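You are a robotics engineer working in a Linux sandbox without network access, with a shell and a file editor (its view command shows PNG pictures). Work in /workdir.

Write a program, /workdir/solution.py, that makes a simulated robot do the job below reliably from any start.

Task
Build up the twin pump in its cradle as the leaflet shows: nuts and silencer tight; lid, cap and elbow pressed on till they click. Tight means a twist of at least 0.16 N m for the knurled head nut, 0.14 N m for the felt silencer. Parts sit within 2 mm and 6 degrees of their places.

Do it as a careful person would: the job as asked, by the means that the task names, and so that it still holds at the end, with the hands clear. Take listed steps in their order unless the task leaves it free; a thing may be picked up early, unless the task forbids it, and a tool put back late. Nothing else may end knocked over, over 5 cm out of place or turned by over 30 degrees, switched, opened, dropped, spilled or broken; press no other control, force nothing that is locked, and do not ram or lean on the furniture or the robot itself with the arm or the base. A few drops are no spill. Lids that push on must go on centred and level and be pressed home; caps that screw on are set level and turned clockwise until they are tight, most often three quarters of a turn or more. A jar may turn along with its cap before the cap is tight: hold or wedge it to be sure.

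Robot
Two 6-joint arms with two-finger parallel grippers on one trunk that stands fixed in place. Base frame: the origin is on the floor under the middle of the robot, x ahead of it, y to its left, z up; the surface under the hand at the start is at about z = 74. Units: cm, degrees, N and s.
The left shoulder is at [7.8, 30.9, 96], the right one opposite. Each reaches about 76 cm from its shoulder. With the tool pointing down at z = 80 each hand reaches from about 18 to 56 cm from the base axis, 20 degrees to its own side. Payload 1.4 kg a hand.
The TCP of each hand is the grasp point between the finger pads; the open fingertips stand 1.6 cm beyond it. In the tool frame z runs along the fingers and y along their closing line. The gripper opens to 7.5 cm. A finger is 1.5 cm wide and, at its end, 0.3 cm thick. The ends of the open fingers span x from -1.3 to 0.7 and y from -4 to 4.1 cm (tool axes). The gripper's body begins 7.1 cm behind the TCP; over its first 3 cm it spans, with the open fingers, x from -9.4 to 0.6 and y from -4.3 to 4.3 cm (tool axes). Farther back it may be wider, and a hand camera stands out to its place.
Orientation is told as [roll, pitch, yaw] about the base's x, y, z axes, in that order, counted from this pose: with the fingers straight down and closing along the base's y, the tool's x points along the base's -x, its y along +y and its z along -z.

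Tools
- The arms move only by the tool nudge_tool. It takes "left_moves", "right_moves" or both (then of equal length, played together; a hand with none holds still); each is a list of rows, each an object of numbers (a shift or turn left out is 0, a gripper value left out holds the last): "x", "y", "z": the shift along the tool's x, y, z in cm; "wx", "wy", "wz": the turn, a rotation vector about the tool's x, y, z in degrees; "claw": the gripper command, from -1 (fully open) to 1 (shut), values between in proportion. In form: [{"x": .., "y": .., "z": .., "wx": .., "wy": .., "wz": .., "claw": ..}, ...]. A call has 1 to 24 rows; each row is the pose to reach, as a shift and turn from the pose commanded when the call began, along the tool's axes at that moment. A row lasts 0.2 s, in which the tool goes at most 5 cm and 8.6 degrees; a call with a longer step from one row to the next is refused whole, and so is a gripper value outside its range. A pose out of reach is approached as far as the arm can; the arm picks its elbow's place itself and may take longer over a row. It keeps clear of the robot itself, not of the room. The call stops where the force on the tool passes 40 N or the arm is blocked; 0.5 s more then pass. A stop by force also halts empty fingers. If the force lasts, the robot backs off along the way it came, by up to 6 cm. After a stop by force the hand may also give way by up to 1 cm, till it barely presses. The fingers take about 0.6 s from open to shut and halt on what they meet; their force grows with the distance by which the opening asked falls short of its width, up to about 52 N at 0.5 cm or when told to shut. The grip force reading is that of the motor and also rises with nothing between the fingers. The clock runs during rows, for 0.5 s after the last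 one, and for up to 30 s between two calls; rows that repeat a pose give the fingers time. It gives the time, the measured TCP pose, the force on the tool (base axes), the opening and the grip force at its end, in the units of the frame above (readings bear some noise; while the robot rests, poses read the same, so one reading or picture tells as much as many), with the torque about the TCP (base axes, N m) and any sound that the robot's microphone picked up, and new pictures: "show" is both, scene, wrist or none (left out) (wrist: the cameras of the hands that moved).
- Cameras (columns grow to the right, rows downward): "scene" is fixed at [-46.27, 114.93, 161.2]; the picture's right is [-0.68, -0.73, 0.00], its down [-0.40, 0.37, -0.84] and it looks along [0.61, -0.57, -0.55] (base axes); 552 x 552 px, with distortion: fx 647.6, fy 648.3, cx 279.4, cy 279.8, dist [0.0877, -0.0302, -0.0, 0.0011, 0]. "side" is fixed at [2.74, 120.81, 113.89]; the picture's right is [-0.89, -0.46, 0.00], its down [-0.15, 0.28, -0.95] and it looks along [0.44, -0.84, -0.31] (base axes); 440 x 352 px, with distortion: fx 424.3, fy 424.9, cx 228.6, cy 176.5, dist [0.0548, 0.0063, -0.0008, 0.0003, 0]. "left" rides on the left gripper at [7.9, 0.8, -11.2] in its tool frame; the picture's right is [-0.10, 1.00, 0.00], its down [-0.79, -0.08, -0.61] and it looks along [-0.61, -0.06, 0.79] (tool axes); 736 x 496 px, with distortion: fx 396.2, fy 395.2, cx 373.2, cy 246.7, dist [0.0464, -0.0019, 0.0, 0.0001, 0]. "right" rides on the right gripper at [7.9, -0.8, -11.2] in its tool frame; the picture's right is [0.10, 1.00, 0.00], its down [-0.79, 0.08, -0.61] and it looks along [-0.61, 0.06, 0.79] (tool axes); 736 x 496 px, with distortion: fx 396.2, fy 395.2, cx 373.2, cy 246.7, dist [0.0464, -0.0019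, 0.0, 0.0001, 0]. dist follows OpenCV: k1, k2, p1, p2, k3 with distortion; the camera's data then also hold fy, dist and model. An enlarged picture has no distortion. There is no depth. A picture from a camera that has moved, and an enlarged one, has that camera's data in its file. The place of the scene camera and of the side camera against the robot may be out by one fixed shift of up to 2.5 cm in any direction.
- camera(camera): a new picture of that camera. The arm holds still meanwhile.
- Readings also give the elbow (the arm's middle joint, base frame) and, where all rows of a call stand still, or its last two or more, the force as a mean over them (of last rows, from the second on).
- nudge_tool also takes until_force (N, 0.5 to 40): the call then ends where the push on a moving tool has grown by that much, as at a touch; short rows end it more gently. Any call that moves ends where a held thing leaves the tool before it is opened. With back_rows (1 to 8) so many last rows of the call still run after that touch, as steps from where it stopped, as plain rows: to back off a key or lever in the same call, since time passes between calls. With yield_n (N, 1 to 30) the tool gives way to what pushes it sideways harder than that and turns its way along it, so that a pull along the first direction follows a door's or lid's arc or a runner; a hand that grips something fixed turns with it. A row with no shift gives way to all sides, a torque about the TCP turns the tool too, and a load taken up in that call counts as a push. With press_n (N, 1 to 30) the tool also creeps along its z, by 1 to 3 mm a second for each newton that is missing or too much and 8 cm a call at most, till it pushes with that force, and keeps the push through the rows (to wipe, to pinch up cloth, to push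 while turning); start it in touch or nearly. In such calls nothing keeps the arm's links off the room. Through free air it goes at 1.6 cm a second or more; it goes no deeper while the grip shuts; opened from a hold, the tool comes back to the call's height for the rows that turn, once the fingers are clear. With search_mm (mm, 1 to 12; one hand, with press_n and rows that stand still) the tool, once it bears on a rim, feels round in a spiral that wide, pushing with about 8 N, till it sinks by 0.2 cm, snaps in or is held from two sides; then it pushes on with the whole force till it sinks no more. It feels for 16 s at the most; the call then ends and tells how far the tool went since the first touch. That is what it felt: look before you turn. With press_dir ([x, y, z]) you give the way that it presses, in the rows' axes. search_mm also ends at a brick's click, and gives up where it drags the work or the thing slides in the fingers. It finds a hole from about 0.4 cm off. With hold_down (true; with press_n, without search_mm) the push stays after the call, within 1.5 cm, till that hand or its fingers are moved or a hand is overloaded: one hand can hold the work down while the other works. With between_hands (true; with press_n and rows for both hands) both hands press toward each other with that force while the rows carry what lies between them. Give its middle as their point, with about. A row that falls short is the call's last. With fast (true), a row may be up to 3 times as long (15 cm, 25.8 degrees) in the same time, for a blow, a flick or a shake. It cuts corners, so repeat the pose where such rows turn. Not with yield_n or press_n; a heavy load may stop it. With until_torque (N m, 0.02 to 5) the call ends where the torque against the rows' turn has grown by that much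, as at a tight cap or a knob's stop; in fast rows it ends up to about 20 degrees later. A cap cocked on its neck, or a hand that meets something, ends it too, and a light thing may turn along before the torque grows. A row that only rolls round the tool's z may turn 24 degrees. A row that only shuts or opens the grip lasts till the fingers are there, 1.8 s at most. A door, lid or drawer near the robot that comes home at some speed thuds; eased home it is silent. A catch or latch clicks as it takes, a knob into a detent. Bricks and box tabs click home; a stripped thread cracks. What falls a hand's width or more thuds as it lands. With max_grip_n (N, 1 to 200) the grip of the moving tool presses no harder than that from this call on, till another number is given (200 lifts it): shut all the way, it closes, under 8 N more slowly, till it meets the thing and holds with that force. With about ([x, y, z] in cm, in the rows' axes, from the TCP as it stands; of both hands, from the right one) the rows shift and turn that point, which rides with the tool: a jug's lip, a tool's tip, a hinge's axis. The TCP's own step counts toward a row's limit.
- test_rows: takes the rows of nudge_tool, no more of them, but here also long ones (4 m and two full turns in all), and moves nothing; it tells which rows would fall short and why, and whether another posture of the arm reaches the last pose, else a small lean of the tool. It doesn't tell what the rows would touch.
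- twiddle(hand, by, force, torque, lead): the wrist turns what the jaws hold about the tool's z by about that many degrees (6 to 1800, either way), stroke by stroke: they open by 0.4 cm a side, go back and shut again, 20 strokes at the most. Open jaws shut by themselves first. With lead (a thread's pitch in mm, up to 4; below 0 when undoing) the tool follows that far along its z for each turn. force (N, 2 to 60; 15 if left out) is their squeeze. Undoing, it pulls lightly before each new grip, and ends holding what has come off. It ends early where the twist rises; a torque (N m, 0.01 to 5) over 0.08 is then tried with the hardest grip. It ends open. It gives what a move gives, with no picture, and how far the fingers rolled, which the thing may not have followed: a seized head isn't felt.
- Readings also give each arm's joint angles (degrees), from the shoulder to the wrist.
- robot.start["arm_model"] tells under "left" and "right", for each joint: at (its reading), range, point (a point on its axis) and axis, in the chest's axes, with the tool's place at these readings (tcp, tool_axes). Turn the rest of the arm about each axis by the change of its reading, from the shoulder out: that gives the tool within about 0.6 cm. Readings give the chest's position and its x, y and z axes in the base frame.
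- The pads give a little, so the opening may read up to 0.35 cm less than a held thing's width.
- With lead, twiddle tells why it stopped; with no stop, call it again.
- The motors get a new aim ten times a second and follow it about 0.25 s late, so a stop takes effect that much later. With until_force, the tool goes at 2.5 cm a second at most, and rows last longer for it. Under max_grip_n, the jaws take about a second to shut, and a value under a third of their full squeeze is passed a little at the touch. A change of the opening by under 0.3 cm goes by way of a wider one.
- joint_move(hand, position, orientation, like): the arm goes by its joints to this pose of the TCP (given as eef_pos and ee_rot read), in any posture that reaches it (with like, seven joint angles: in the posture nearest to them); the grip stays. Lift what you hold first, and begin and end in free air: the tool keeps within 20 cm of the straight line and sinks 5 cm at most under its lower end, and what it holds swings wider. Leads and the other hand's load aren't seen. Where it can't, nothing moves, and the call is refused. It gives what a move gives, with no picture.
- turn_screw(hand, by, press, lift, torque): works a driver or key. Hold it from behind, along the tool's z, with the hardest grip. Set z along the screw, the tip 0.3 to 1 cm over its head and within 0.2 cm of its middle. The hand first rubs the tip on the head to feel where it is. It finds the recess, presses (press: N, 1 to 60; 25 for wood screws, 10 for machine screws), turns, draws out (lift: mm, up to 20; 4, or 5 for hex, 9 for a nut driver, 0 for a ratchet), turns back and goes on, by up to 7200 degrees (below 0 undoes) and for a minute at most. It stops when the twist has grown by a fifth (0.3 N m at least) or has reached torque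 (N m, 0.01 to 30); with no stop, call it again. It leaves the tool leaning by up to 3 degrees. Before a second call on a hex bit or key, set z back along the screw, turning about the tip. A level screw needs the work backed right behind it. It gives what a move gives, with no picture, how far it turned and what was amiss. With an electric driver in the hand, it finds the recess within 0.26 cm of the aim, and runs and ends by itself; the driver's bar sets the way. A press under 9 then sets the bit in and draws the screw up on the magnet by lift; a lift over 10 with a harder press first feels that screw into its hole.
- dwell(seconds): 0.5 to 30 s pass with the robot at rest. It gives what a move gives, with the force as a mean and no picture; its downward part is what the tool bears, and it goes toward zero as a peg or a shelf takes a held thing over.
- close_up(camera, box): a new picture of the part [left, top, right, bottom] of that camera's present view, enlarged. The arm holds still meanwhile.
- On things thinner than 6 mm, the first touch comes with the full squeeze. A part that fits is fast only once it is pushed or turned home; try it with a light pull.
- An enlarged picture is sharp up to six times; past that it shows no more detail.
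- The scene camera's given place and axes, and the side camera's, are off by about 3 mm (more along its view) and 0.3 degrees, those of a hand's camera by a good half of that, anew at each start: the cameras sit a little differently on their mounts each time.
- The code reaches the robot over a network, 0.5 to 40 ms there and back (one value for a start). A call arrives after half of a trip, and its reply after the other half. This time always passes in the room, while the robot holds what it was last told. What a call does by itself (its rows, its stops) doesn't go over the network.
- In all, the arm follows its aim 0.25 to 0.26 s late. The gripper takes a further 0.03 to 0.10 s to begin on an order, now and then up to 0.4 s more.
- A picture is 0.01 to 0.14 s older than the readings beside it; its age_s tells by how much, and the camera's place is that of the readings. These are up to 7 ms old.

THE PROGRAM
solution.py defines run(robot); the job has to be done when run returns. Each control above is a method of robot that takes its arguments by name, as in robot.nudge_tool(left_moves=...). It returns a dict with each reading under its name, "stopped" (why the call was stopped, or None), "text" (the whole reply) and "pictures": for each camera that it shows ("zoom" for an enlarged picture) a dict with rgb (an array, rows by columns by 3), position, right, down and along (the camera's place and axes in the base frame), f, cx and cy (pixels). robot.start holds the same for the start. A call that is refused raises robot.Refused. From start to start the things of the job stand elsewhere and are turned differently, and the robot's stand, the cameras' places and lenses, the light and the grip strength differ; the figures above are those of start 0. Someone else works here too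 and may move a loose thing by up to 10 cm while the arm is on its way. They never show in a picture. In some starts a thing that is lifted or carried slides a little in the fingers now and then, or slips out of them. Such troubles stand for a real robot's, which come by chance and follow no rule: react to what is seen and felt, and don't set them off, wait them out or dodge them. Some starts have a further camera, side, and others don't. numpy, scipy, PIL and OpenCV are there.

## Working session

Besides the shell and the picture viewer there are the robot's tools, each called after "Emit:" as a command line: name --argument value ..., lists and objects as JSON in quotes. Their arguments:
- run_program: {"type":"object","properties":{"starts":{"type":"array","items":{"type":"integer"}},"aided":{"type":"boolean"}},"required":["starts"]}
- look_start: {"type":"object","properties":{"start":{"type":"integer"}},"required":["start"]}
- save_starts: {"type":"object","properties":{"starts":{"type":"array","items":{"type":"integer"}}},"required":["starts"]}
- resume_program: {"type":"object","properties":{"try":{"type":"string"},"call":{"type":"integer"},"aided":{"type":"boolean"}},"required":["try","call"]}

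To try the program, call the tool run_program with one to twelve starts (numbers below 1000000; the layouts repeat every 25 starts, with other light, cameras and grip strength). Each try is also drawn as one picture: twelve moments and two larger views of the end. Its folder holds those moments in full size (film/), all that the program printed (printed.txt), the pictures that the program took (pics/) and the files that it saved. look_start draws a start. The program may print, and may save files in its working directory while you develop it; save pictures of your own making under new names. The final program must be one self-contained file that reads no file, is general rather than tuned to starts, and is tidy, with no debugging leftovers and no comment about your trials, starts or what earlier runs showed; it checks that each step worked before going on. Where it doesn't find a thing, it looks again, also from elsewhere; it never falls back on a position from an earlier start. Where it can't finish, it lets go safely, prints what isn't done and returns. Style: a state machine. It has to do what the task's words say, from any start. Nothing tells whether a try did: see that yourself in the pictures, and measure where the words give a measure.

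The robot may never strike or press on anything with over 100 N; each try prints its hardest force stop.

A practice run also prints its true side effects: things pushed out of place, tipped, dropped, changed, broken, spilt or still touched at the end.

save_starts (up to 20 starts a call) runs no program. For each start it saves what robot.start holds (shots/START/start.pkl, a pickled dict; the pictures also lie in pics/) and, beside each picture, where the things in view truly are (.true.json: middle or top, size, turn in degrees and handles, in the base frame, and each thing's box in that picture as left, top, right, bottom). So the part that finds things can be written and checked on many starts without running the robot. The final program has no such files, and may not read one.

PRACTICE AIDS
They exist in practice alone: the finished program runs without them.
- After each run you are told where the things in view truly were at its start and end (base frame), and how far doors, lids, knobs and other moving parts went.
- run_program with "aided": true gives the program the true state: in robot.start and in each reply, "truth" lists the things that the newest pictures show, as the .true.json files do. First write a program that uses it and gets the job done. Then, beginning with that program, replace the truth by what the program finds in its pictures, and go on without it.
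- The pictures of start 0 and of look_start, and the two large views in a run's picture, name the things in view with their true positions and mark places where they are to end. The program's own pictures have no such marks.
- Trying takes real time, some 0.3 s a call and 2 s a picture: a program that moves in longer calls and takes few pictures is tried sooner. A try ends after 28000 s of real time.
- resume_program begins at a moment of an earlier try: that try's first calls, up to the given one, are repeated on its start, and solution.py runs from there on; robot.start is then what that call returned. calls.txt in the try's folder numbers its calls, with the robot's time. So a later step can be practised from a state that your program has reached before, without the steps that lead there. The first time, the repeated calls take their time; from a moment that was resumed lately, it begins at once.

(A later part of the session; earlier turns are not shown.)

```bash
cd /workdir; cat src/h_job.py
```

```text
# ---------------------------------------------------------------- the job

class Step:
    """One part of the leaflet and its seat in the pump's frame."""

    def __init__(self, kind, x, y, z, yaw=0.0):
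        self.kind, self.seat = kind, pose([x, y, z], yaw=yaw)
        self.clear = max(kind.lead + 1.5, 19.5 - z if abs(y) > 3 else 0)
        if kind in (NUT, ELBOW, SILENCER):
            self.tilts = (0, 10, 20, 30, 40)
        else:
            self.tilts = (15, 22) if kind is LID else (0, 10, 20)


def leaflet_steps():
    steps = [Step(CAPACITOR, 6, 0, 7.93), Step(LID, -4.5, 0, 10.1), Step(CAP, 6, 0, 13.47)]
    for kind, z in ((SLEEVE, 10.7), (PLATE, 13.96), (REED, 14.9), (GASKET, 14.9)):
        steps += [Step(kind, 0, y, z) for y in BANKS]
    steps += [Step(BLACK_HEAD, 0, 6, 15.2), Step(SILVER_HEAD, 0, -6, 15.2, 180)]
    steps += [Step(NUT, x, y, 17.3) for y in BANKS for x in STUDS]
    return steps + [Step(ELBOW, 0, -7.2, 16.63), Step(SILENCER, 0, 7.2, 16.75), Step(PIPE, 0, 0, 16.5)]


class Plan:
    """Which hand takes which part how, where it brings it, and the state that does so."""

    def __init__(self, cost, hand, part, grasp, target, then):
        self.cost, self.hand, self.part, self.grasp, self.target, self.then = cost, hand, part, grasp, target, then


class Planner:
    """Finds ways to get a part to its seat: straight, by way of a place on the table, after clearing a way to it, or
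    after dragging it nearer.

    An end is a plan for a part wherever it lies: to seat it or, if it has fallen over, to stand it up.
    """

    TILTS = [*range(-40, 46, 5), 48, 51, 55]
    AWKWARD = 4.3

    def __init__(self, bench, fitter, step, failed=()):
        self.bench, self.step, self.failed = bench, step, failed
        self.fitter, self.hands = fitter, (fitter, fitter.other)
        bench.margin = Bench.USUAL
        self.ends = {step.kind: [end for grasp in step.kind.grasps(step.tilts) for end in self.seating(grasp, grasp)]}

    def plan(self):
        """The best plan for any of the loose parts of the kind, or None."""
        parts = self.bench.parts(self.step.kind) if self.ends[self.step.kind] else []
        for part in parts:
            if part.kind not in self.ends:
                self.ends[part.kind] = list(self.rightings(part))
        ways = self.direct, self.staged, self.cleared, self.dragged
        last_resorts = [(Bench.LEAST, way) for way in ways[1:]]
        for margin, way in [*itertools.product((Bench.USUAL, Bench.NARROW), ways), *last_resorts]:
            self.bench.margin = margin
            plans = [plan for part in parts for plan in way(part, self.bench.obstacles(part))]
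            if plans and way == self.direct and min(plan.cost for plan in plans) > self.AWKWARD:
                plans += [plan for part in parts for plan in self.staged(part, self.bench.obstacles(part))]
            if plans:
                return min(plans, key=lambda plan: plan.cost + 5 * (plan.part.belief < 2))
        return None

    def seating(self, taken, grasp):
        """The best end on the seat, if any, for a part that is `taken` in one way and then held with this grasp."""
        kind, fitter, pump = self.step.kind, self.fitter, self.bench.gauge.pump
        seats, obstacles, assembly = kind.alike(self.step.seat), self.bench.obstacles(), self.bench.assembly()
        tools = withdrawn(grasp.tool(pump @ seats), 1, 0.6)
        costs = fitter.rate(tools, grasp.loose, obstacles, 20, self.step.clear, 0.05)
        for k, eye in enumerate((inverse(pump) @ tools @ fitter.mount)[:, :3, 3]):
            if np.isfinite(costs[k]):
                hidden = assembly.hides(eye, carry(seats[k], kind.hull) + (kind.lead + 0.5) * UP, 0.3).mean()
                costs[k] += 8 * hidden if hidden < 0.27 else np.inf
        if kind.fastening == "screw":
            free = fitter.free_to_turn(grasp.hold, grasp.wide, pose(0.5 * UP) @ pump @ seats, obstacles)
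            room = np.cumprod([np.roll(free, k) for k in range(13)], 0).sum(0)
            costs += np.where(room > 3, 0.3 * (13 - room), np.inf)
        if np.isfinite(costs.min()):
            yield Plan(costs.min() + 0.04 * abs(grasp.tilt), fitter, None, taken, seats[np.argmin(costs)], "bring")

    def rightings(self, part):
        """The ends for a part that has fallen over."""
        kind, obstacles = self.step.kind, self.bench.obstacles(part)
        for taken in part.kind.grasps(self.TILTS):
            grasp = part.kind.righted(taken)
            if abs(grasp.tilt) <= 60:
                yield from self.seating(taken, grasp)
            for hand in self.hands if abs(grasp.tilt) <= 55 and abs(grasp.tilt) + abs(taken.tilt) > 80 else ():
                poses, ways, costs = self.places(hand, kind, grasp, part.place, obstacles)
                if len(poses):
                    costs += np.minimum(self.direct_costs(kind, poses, obstacles), 9)
                    yield Plan(costs.min() + 6, hand, None, taken, ways[np.argmin(costs)], "stand_up")

    def shunned(self, hand, part, grasp):
        """The added cost of a way that is like those which have gone wrong."""
        return 1.5 * sum(plan.hand is hand and abs(plan.grasp.tilt - grasp.tilt) < 4
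                         and norm(plan.part.place - part.place) < 5 for plan in self.failed)

    def direct_costs(self, kind, poses, obstacles):
        """For each pose of the part, the cost of the best end from there."""
        costs = [end.cost + end.hand.pick_costs(kind, end.grasp, poses, obstacles)[0] for end in self.ends[kind]]
        return np.min(costs + [np.full(len(poses), np.inf)], 0)

    def remoteness(self, poses):
        """How far each pose is beyond the fitter's easy reach."""
        return np.maximum(np.linalg.norm((poses[..., :3, 3] - self.fitter.chain.foot)[..., :2], axis=-1) - 42, 0)

    def direct(self, part, obstacles):
        for end in self.ends[part.kind]:
            cost = end.cost + end.hand.pick_costs(part.kind, end.grasp, part.level[None], obstacles)[0][0]
            if np.isfinite(cost):
                yield Plan(cost + self.shunned(end.hand, part, end.grasp),
                           end.hand, part, end.grasp, end.target, end.then)

    def places(self, hand, kind, grasp, origin, obstacles, toll=0.015):
        """Where a hand can set a part down: the poses, the way it holds the part in each, and the costs.

        Each cm from the origin costs `toll`.
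        """
        grid, free = self.bench.floor(2.0)
        room = obstacles.gaps(grid[free] + 0.5 * UP, kind.radius, 4.0)
        spots, room = upright_poses(grid[free], [0], TABLE)[room > 1.0], room[room > 1.0]
        far = np.linalg.norm((spots[:, :3, 3] - hand.chain.foot)[:, :2], axis=1)
        worth = room - 0.2 * self.remoteness(spots) - 0.2 * np.maximum(np.abs(far - 36 - 0.35 * grasp.tilt) - 8, 0)
        best = np.argsort(toll * np.linalg.norm(spots[:, :3, 3] - origin, axis=1) - worth)[:30]
        poses = upright_poses(spots[best, :3, 3], range(0, kind.period or 1, 20), TABLE)
        costs, ways = hand.pick_costs(kind, grasp, poses, obstacles)
        costs += toll * np.linalg.norm(poses[:, :3, 3] - origin, axis=1)
        return (values[np.isfinite(costs)] for values in (poses, ways, costs))

    def takes(self, part, obstacles):
        """Which hands can take the part with which grasps, and at what cost; the best first."""
        grasps = part.kind.grasps(self.TILTS)
        for offer in (grasps * (self.bench.margin > 0), [variant for grasp in grasps for variant in grasp.squeezed()]):
            takes = [(hand.pick_costs(part.kind, grasp, part.level[None], obstacles)[0][0] + 0.03 * abs(grasp.tilt)
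                      + 0.08 * abs(grasp.sway) + self.shunned(hand, part, grasp), hand, grasp)
                     for hand in self.hands for grasp in offer]
            takes = sorted((take for take in takes if np.isfinite(take[0])), key=lambda take: take[0])
            if takes:
                break
        return takes

    def staged(self, part, obstacles):
        halfway = []
        for cost, hand, grasp in self.takes(part, obstacles)[:6]:
            poses, ways, puts = self.places(hand, part.kind, grasp.plain(), part.place, obstacles)
            if len(poses):
                totals = cost + puts + self.direct_costs(part.kind, poses, obstacles)
                if np.isfinite(totals.min()):
                    return [Plan(totals.min() + 0.5, hand, part, grasp, ways[np.argmin(totals)], "stage")]
                totals = cost + puts + 0.3 * self.remoteness(poses)
                if self.remoteness(poses[np.argmin(totals)]) < self.remoteness(part.pose) - 4:
                    halfway.append(Plan(totals.min() + 10, hand, part, grasp, ways[np.argmin(totals)], "stage"))
        return halfway

    def cleared(self, part, obstacles):
        """Plans that set aside a neighbour which keeps the hands from the part."""
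        near = {other: Shape().add(other.kind.berth, other.pose) for other in self.bench.loose
                if other is not part and not other.rest and norm(other.place - part.place) < 16}
        takes = self.takes(part, self.bench.obstacles(part, *near))[:4]
        blockers = {other: cost for cost, hand, grasp in reversed(takes) for other, berth in near.items()
                    if np.isinf(hand.pick_costs(part.kind, grasp, part.level[None], berth)[0][0])}
        for other, later in blockers.items():
            obstacles = self.bench.obstacles(other)
            elsewhere = Shape().add(obstacles).prism(circle(14, part.place[:2], 12), TABLE - 1, TABLE + 0.1)
            for cost, hand, grasp in self.takes(other, obstacles)[:2]:
                _, ways, puts = self.places(hand, other.kind, grasp.plain(), other.place, elsewhere)
                if len(ways):
                    yield Plan(later + cost + puts.min(), hand, other, grasp, ways[np.argmin(puts)], "stage")

    def dragged(self, part, obstacles):
        kind = part.kind
        if part.rest or kind.rim is None:
            return
        shifts = np.array([length * level_dir(angle) for angle in range(0, 360, 15) for length in (3, 5, 7, 10, 13)])
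        track = carry(part.level, kind.bulk) + shifts[:, None, None] * np.linspace(0, 1, 8)[:, None, None]
        gaps = obstacles.gaps(track, 0.0, 2.5).min(2)
        free = (gaps > np.minimum(0.5 * gaps[:, :1] - 0.1, 1.0)).all(1)
        free &= track[:, -1, :, 0].min(1) > Bench.NEAR_EDGE + 2
        shifts, gaps = shifts[free], gaps[free]
        if not len(shifts):
            return
        ends = upright_poses(part.place + shifts, [yaw_of(part.pose)], TABLE)
        for hand in self.hands:
            if norm((part.place - hand.chain.foot)[:2]) > 78:
                continue
            later = np.min([hand.pick_costs(kind, grasp, ends, obstacles)[0] + 0.06 * grasp.tilt
                            for grasp in kind.grasps([0, 15, 30, 40])], 0)
            far = np.linalg.norm((ends[:, :3, 3] - hand.chain.foot)[:, :2], axis=1)
            hemmed = 9 - obstacles.gaps(ends[:, :3, 3] + 10 * UP, 0.0, 9.0)
            totals = np.minimum(later, 6 + 0.3 * np.abs(far - 40) + hemmed)
            totals += 0.05 * np.linalg.norm(shifts, axis=1) - 0.5 * gaps.min(1)
            best, shunned = np.inf, [plan.grasp for plan in self.failed if plan.hand is hand and plan.then == "drag"]
            for k in np.argsort(totals)[:40]:
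                if totals[k] + 1.5 > best:
                    break
                cost, hook = hand.hook(part, shifts[k], obstacles, shunned)
                if totals[k] + cost < best:
                    best = totals[k] + cost
                    yield Plan(best, hand, part, hook, shifts[k], "drag")


class Job:
    """The state machine. Each state is a method that returns the name of the next one."""

    MOVES, TROUBLES, STROKES = 30, 12, 24
    AT_THE_SEAT = ("insert", "start_thread", "screw", "release", "check", "inspect", "retake")

    def __init__(self, robot):
        self.robot, self.mishaps = robot, (Trouble, robot.Refused, ArithmeticError, LookupError, ValueError)
        self.bench = Bench(Gauge())
        self.hands = [Hand(robot, side, self.bench) for side in ("left", "right")]
        for hand, other in zip(self.hands, self.hands[::-1]):
            hand.other = other
        self.steps = leaflet_steps()
        self.fitter = self.plan = self.broken_off = None
        self.moves, self.troubles, self.failed, self.fast = 0, 0, [], False
        self.state = "prepare"

    def run(self):
        while self.state:
            self.advance()

    def advance(self):
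        try:
            self.state = getattr(self, self.state)()
        except self.mishaps as trouble:
            print("%s: %s" % (self.state, trouble))
            self.troubles += 1
            if self.state != "recover":
                self.broken_off = self.state
            self.state = "recover" if self.troubles <= self.TROUBLES else "give_up"

    @property
    def step(self):
        return self.steps[0]

    @property
    def needed(self):
        return [step.kind for step in self.steps]

    @property
    def sought(self):
        """The kinds to look for: all that are needed, and the next one fallen over if it has given trouble."""
        troubled = self.moves > 1 or self.moves > 0 and self.step.kind in self.lacking()
        return self.needed + (self.step.kind.fallen if troubled else [])

    def lacking(self, belief=1):
        """The kinds of which fewer parts are known so well than are still needed."""
        known = [part.kind.upright for part in self.bench.loose if part.belief >= belief]
        return [kind for kind in KINDS if known.count(kind) < self.needed.count(kind)]

    def use(self, hand):
        hand.other.park()
        return hand

    # -- getting to know the bench

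    def prepare(self):
        for hand in self.hands:
            hand.leave(0, max(100 - hand.tool[2, 3], 1))
            hand.park()
            hand.find_mount()
        return "find_pump"

    def find_pump(self):
        for view, camera in self.overviews():
            fit = self.bench.find_pump(view, camera)
            if fit:
                self.bench.place_pump(camera @ fit.pose)
                self.bench.note_leaflet(view, self.bench.gauge.pump @ inverse(fit.pose), Shape())
                return "calibrate"
        raise Trouble("the pump is not in sight")

    def overviews(self):
        """Pictures of the table with their cameras' poses: from the fixed cameras first, then from the hands."""
        for name in ("scene", "side"):
            if name in self.robot.start["pictures"]:
                view = View(self.robot.start["pictures"][name])
                yield view, view.stated
                view = View(self.robot.camera(camera=name)["pictures"][name])
                yield view, view.stated
        for hand in self.hands:
            for joints in self.use(hand).outlooks()[:6]:
                hand.travel(joints)
                yield hand.picture(), hand.camera
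< truncated lines 289-297 >
...(), 55.0)).sum(1)
            seen = 0
            for _ in range(7):
                joints = postures[np.argmax(worth)]
                worth *= 1 - np.exp(-(np.linalg.norm(postures - joints, axis=1) / 60) ** 2)
                hand.travel(joints)
                seen += hand.see_pump(hand.picture(), None, 4, 2500)
                if seen == 3:
                    break
            else:
                raise Trouble("the pump doesn't show to the %s hand" % hand.side)
        return "survey"

    def survey(self):
        self.search(KINDS, belief=2)
        self.search([form for kind in self.lacking() if kind.fallen for form in [kind] + kind.fallen], belief=2)
        doubted = self.lacking(2)
        self.bench.loose = [part for part in self.bench.loose if part.belief > 1 or part.kind in doubted]
        return "choose"

    def search(self, kinds, near=None, belief=1):
        """Looks over the table with both hands till each part of these kinds has been seen `belief` times."""
        if not set(kinds) & set(self.lacking(belief)):
            return
        grid, free = self.bench.floor(2.0)
        cells = grid[free] + UP
        need = np.ones(len(cells)) if near is None else 0.02 + (np.linalg.norm(cells - near, axis=1) < 13)
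        offers, heeded = {}, []
        for hand in self.hands:
            postures = hand.outlooks()
            offers[hand] = postures, hand.sees(postures, cells, self.bench.blinds())
        last = next((hand for hand in self.hands if hand is getattr(self.plan, "hand", None)), self.fitter.other)
        for _ in range(28):
            gains = {hand: offers[hand][1] @ need * (1 if hand is last else 0.5) for hand in self.hands}
            last = max(self.hands, key=lambda hand: gains[hand].max())
            joints, values = (offer[np.argmax(gains[last])] for offer in offers[last])
            need *= 1 - 0.95 * np.sqrt(values)
            values[:] = 0
            self.use(last).travel(joints, Arm.OPEN)
            last.look_around(self.sought + [form for form in kinds if form not in KINDS])
            wanted = set(kinds) & set(self.lacking(belief))
            if not wanted:
                return
            for part in self.bench.loose:
                spot = np.linalg.norm(cells - part.place, axis=1) < 3
                if part.belief < belief and part not in heeded:
                    need[spot] += 4
                    heeded.append(part)
                elif part.belief >= belief:
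                    need[spot] = 0

    # -- planning

    def choose(self):
        if not self.steps:
            return "finish"
        kind = self.step.kind
        self.plan, self.moves = None, self.moves + 1
        if self.moves > self.MOVES:
            return "give_up"
        if not self.bench.parts(kind):
            self.search([kind])
        self.plan = Planner(self.bench, self.fitter, self.step, self.failed).plan()
        if self.plan is None:
            self.bench.loose = [part for part in self.bench.loose if part.kind.upright is not kind and part.belief > 1]
            self.troubles += 2
            raise Trouble("no %s can be found and taken" % kind.name)
        return "approach"

    # -- moving parts

    def approach(self):
        plan, hand, part = self.plan, self.use(self.plan.hand), self.plan.part
        if plan.then != "drag":
            part.pose = hand.pick_costs(part.kind, plan.grasp, part.level[None], self.bench.obstacles(part))[1][0]
        hand.travel(hand.joints_for(withdrawn(plan.grasp.tool(part.level), 1.5, Hand.CLEAR)), plan.grasp.wide)
        before = part.place
        form = part.kind
        hand.look_around(self.sought)
        if part.kind is not form:
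            return "choose"
        seen = hand.see_part(part, 0.6)
        self.bench.loose = [other for other in self.bench.loose
                            if other is not part and not (seen and other.clashes(part))]
        if seen is not False:
            self.bench.loose.append(part)
        if not seen:
            self.failed.append(plan)
            self.moves += 1
            self.search([form.upright], before)
            return "choose"
        tool = plan.grasp.tool(part.level)
        tools = [tool, shifted(tool, plan.target)] if plan.then == "drag" else [tool]
        if norm(part.place - before) > 1.5 or not hand.has_room(tools, plan.grasp.wide, part):
            return "choose"
        return "drag" if plan.then == "drag" else "take"

    def drag(self):
        plan, before = self.plan, self.plan.part.place
        plan.hand.drag(plan.part, plan.grasp, plan.target)
        if (plan.part.place - before) @ unit(plan.target) < 0.7:
            self.failed.append(plan)
        return "choose"

    def take(self):
        hand, part = self.plan.hand, self.plan.part
        hand.pick(part, self.plan.grasp)
        if hand.askew or hand.barely_holds:
            print("the %s has slid in the fingers" % part.kind.name)
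            self.failed.append(self.plan)
            return "set_down"
        return self.plan.then

    def stage(self):
        self.plan.hand.put(self.plan.target, self.needed)
        return "choose"

    def stand_up(self):
        self.plan.hand.right()
        return self.stage()

    def bring(self):
        hand, seat = self.fitter, self.plan.target
        hand.right()
        hand.travel(hand.joints_for(shifted(self.bench.gauge.pump @ seat, self.step.clear * UP) @ inverse(hand.hold)))
        view = hand.picture()
        hand.see_hold(view)
        hand.see_pump(view)
        return "set_down" if hand.askew else "insert"

    def insert(self):
        hand, seat, kind = self.fitter, self.plan.target, self.step.kind
        self.fast = False
        for _ in range(4):
            hand.settle(shifted(self.bench.gauge.pump @ seat, hand.over(seat) * UP) @ inverse(hand.hold),
                        hand.hold[:3, 3], 0.12, 0.5, 1.5, 3)
            hand.slide(shifted(self.bench.gauge.pump @ seat, (kind.lead + 0.6) * UP) @ inverse(hand.hold), 1.0)
            hand.line_up(seat, kind.lead + 0.45)
            clicks = hand.clicks
            drop = max(0.35 - lowest_tip(inverse(hand.hold)), 0.6) if kind is GASKET else 0.35
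            hand.enter(seat, drop if kind is GASKET else -0.6, 18 if kind.fastening == "click" else 7)
            if kind.fastening == "click":
                self.fast = hand.clicks > clicks
                if self.fast:
                    return "release"
            elif kind.fastening == "screw":
                if hand.over(seat) < kind.lead - 0.17:
                    return "start_thread"
            elif hand.over(seat) < min(kind.lead - 0.3, drop + 0.3):
                return "release"
            hand.leave(9, kind.lead + 1 - hand.over(seat), 0.8)
        self.failed.append(self.plan)
        raise Trouble("the %s doesn't go on" % kind.name)

    def start_thread(self):
        """Turns the part into its thread before the fingers first let go of it."""
        hand, part, seat = self.fitter, self.plan.part, self.plan.target
        spot = shifted(self.bench.gauge.pump @ seat, hand.over(seat) * UP)
        yaws = hand.yaw_at(spot, hand.hold) - np.arange(0, 220, 5.0)
        free = hand.free_to_turn(hand.hold, hand.grasp.wide, upright_poses(spot[None, :3, 3], yaws, spot[2, 3]),
                                 self.bench.obstacles())
        hand.swing(spot, hand.hold, yaws[np.argmin(np.r_[True, free[3:], False]) + 1], 4.0,
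                   push=hand.SCREW_PUSH, until_torque=0.3)
        height = hand.over(seat)
        hand.relax()
        hand.feel_hold()
        if height > part.kind.lead - 0.15:
            raise Trouble("the %s hasn't caught its thread" % part.kind.name)
        part.pose, hand.part = shifted(seat, hand.over(seat) * UP), None
        hand.grip(hand.grasp.loose, 2)
        hand.grip(hand.grasp.wide)
        return "screw"

    def screw(self):
        """Runs the part down stroke by stroke till it withstands a firm twist."""
        hand, part, seat, gauge = self.fitter, self.plan.part, self.plan.target, self.bench.gauge
        grasp, begin, end = hand.stroke_plan(part.kind, gauge.pump @ seat, self.bench.obstacles())
        spot = shifted(gauge.pump @ part.pose, 0.3 * UP)
        where = pose(spot[:3, 3], yaw=np.clip(hand.yaw_at(spot, grasp.hold), end, begin))
        if norm((grasp.tool(where) - hand.tool)[:3, 3]) > 2:
            yaws = np.linspace(end, begin, 15)
            where = hand.come_over(part, grasp, upright_poses(spot[None, :3, 3], yaws, spot[2, 3]))
        hand.slide(grasp.tool(where), 1.5)
        for _ in range(self.STROKES):
            if not hand.swing(shifted(gauge.pump @ part.pose, 0.3 * UP), grasp.hold, begin, 8.0):
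                raise Trouble("the hand was stopped as it turned back")
            seen = hand.see_seated(part, 50.0)
            height = (part.pose - seat)[2, 3] * (1 if seen else 0.8)
            part.pose = shifted(seat, height * UP)
            spot = gauge.pump @ part.pose
            hand.settle(grasp.tool(pose(spot[:3, 3], yaw=begin)), hand.TIPS, 0.12, 0.1, 1.5, 4)
            hand.grip(0.0)
            if not hand.spans(grasp.width):
                raise Trouble("the %s is not on its thread" % part.kind.name)
            self.fast = hand.wind(spot, grasp.hold, end, 8.0 if height > 0.24 else 4.0)
            hand.relax()
            hand.grip(grasp.wide)
            if self.fast:
                hand.lift_off(part)
                return "check"
        raise Trouble("the %s doesn't get tight" % part.kind.name)

    def release(self):
        hand, part = self.fitter, self.plan.part
        part.pose, hand.part = self.plan.target, None
        hand.grip(hand.grasp.loose, 2)
        hand.lift_off(part)
        return "check"

    def check(self):
        """Looks whether the part sits as it should."""
        hand, part = self.fitter, self.plan.part
        hand.grip(min(self.plan.grasp.width + 3, Arm.OPEN))
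        part.pose = self.plan.target
        return "tick_off" if hand.see_seated(part) and self.verdict() == "tick_off" else "inspect"

    def inspect(self):
        """Looks at the seat aslant from other sides, since one view may mislead."""
        hand, part, seat, pump = self.fitter, self.plan.part, self.plan.target, self.bench.gauge.pump
        postures = hand.outlooks()
        marks = carry(pump @ seat, part.kind.hull[part.kind.hull[:, 2] > part.kind.height / 2])
        steepness, sighting = hand.sees(postures, marks, self.bench.blinds(), 30.0), None
        for joints in postures[np.argsort(-(steepness * (1.15 - steepness)).sum(1))[:3]]:
            part.pose = seat
            hand.travel(joints, Arm.OPEN, part)
            if hand.see_seated(part):
                if self.verdict() != "retake":
                    return self.verdict()
                sighting = part.pose
        if sighting is None:
            print("the %s is not on its seat" % part.kind.name)
            return "choose"
        part.pose = sighting
        return "retake"

    def verdict(self):
        """Names the state that follows on seeing the part at its seat."""
        part, kind = self.plan.part, self.step.kind
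        miss = inverse(self.plan.target) @ part.pose
        placed = norm(miss[:2, 3]) < 0.3 and tilt_of(miss) < 6 and (not kind.period or abs(yaw_of(miss)) < 6)
        if kind.fastening == "screw" and placed and not self.fast:
            return "screw"
        if not placed or miss[2, 3] > 0.3 or kind.fastening and not self.fast:
            return "retake"
        return "tick_off"

    def tick_off(self):
        self.bench.fitted.append(self.plan.part)
        self.steps.pop(0)
        self.moves, self.troubles, self.failed = 0, 0, []
        return "choose"

    def retake(self):
        """Takes hold of a part that sits badly, to fit it anew."""
        hand, part, grasp, seat = self.fitter, self.plan.part, self.fitter.grasp, self.plan.target
        print("the %s doesn't sit right" % part.kind.name)
        self.troubles += 2
        if self.troubles > self.TROUBLES:
            return "give_up"
        where = self.bench.gauge.pump @ part.pose
        hand.travel(hand.joints_for(shifted(grasp.tool(where), self.step.clear * UP)), grasp.wide, part)
        hand.slide(shifted(grasp.tool(where), 0.5 * UP), 1.0)
        hand.seize(part, grasp, where)
        hand.leave(20, max(part.kind.lead + 1 - hand.over(seat), 0.5), 0.8)
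        return "insert"

    # -- trouble and the end

    def recover(self):
        """Gets the hands clear, takes stock of what they hold, and names the state to go on with."""
        plan, dropped = self.plan, False
        for hand in self.hands:
            if hand.part and not hand.holds:
                hand.part, dropped = None, True
            hand.back_off()
        if self.broken_off in ("prepare", "find_pump", "calibrate", "survey"):
            return "find_pump" if self.broken_off == "calibrate" else self.broken_off
        if plan is None:
            return "choose"
        if plan.hand.part:
            again = plan not in self.failed and self.broken_off != "set_down" and not plan.hand.askew
            self.failed.append(plan)
            return plan.then if again else "set_down"
        if self.broken_off in self.AT_THE_SEAT:
            return "inspect"
        if dropped:
            self.bench.loose.append(plan.part)
        else:
            self.failed.append(plan)
        return "choose"

    def set_down(self):
        """Puts the held part on a free place of the table, nearby if it can."""
        hand, planner = self.plan.hand, Planner(self.bench, self.fitter, self.step)
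        origin, obstacles = carry(hand.tool, hand.hold[:3, 3]), self.bench.obstacles()
        for share, toll in itertools.product((1.0, 0.6, 0.0), (0.3, 0.015)):
            _, ways, costs = planner.places(hand, hand.part.kind, hand.as_held(share), origin, obstacles, toll)
            if len(ways):
                hand.put(ways[np.argmin(costs)], self.needed, share)
                return "choose"
        raise Trouble("no place for the %s" % hand.part.kind.name)

    def give_up(self):
        """Sets down what is held, takes the hands away and tells what is left to do."""
        for hand in sorted(self.hands, key=lambda hand: not hand.holds):
            for _ in range(4):
                with contextlib.suppress(*self.mishaps):
                    hand.part = hand.part if hand.holds else None
                    hand.back_off()
                    if hand.part:
                        self.set_down()
                    hand.park()
                    break
            else:
                print("the %s hand stays where it is" % hand.side)
        print("Not done: " + ", ".join(step.kind.name for step in self.steps))
        return None

    def finish(self):
        for hand in self.hands:
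            hand.park()
        print("The pump is built up.")
        return None


def run(robot):
    Job(robot).run()
```

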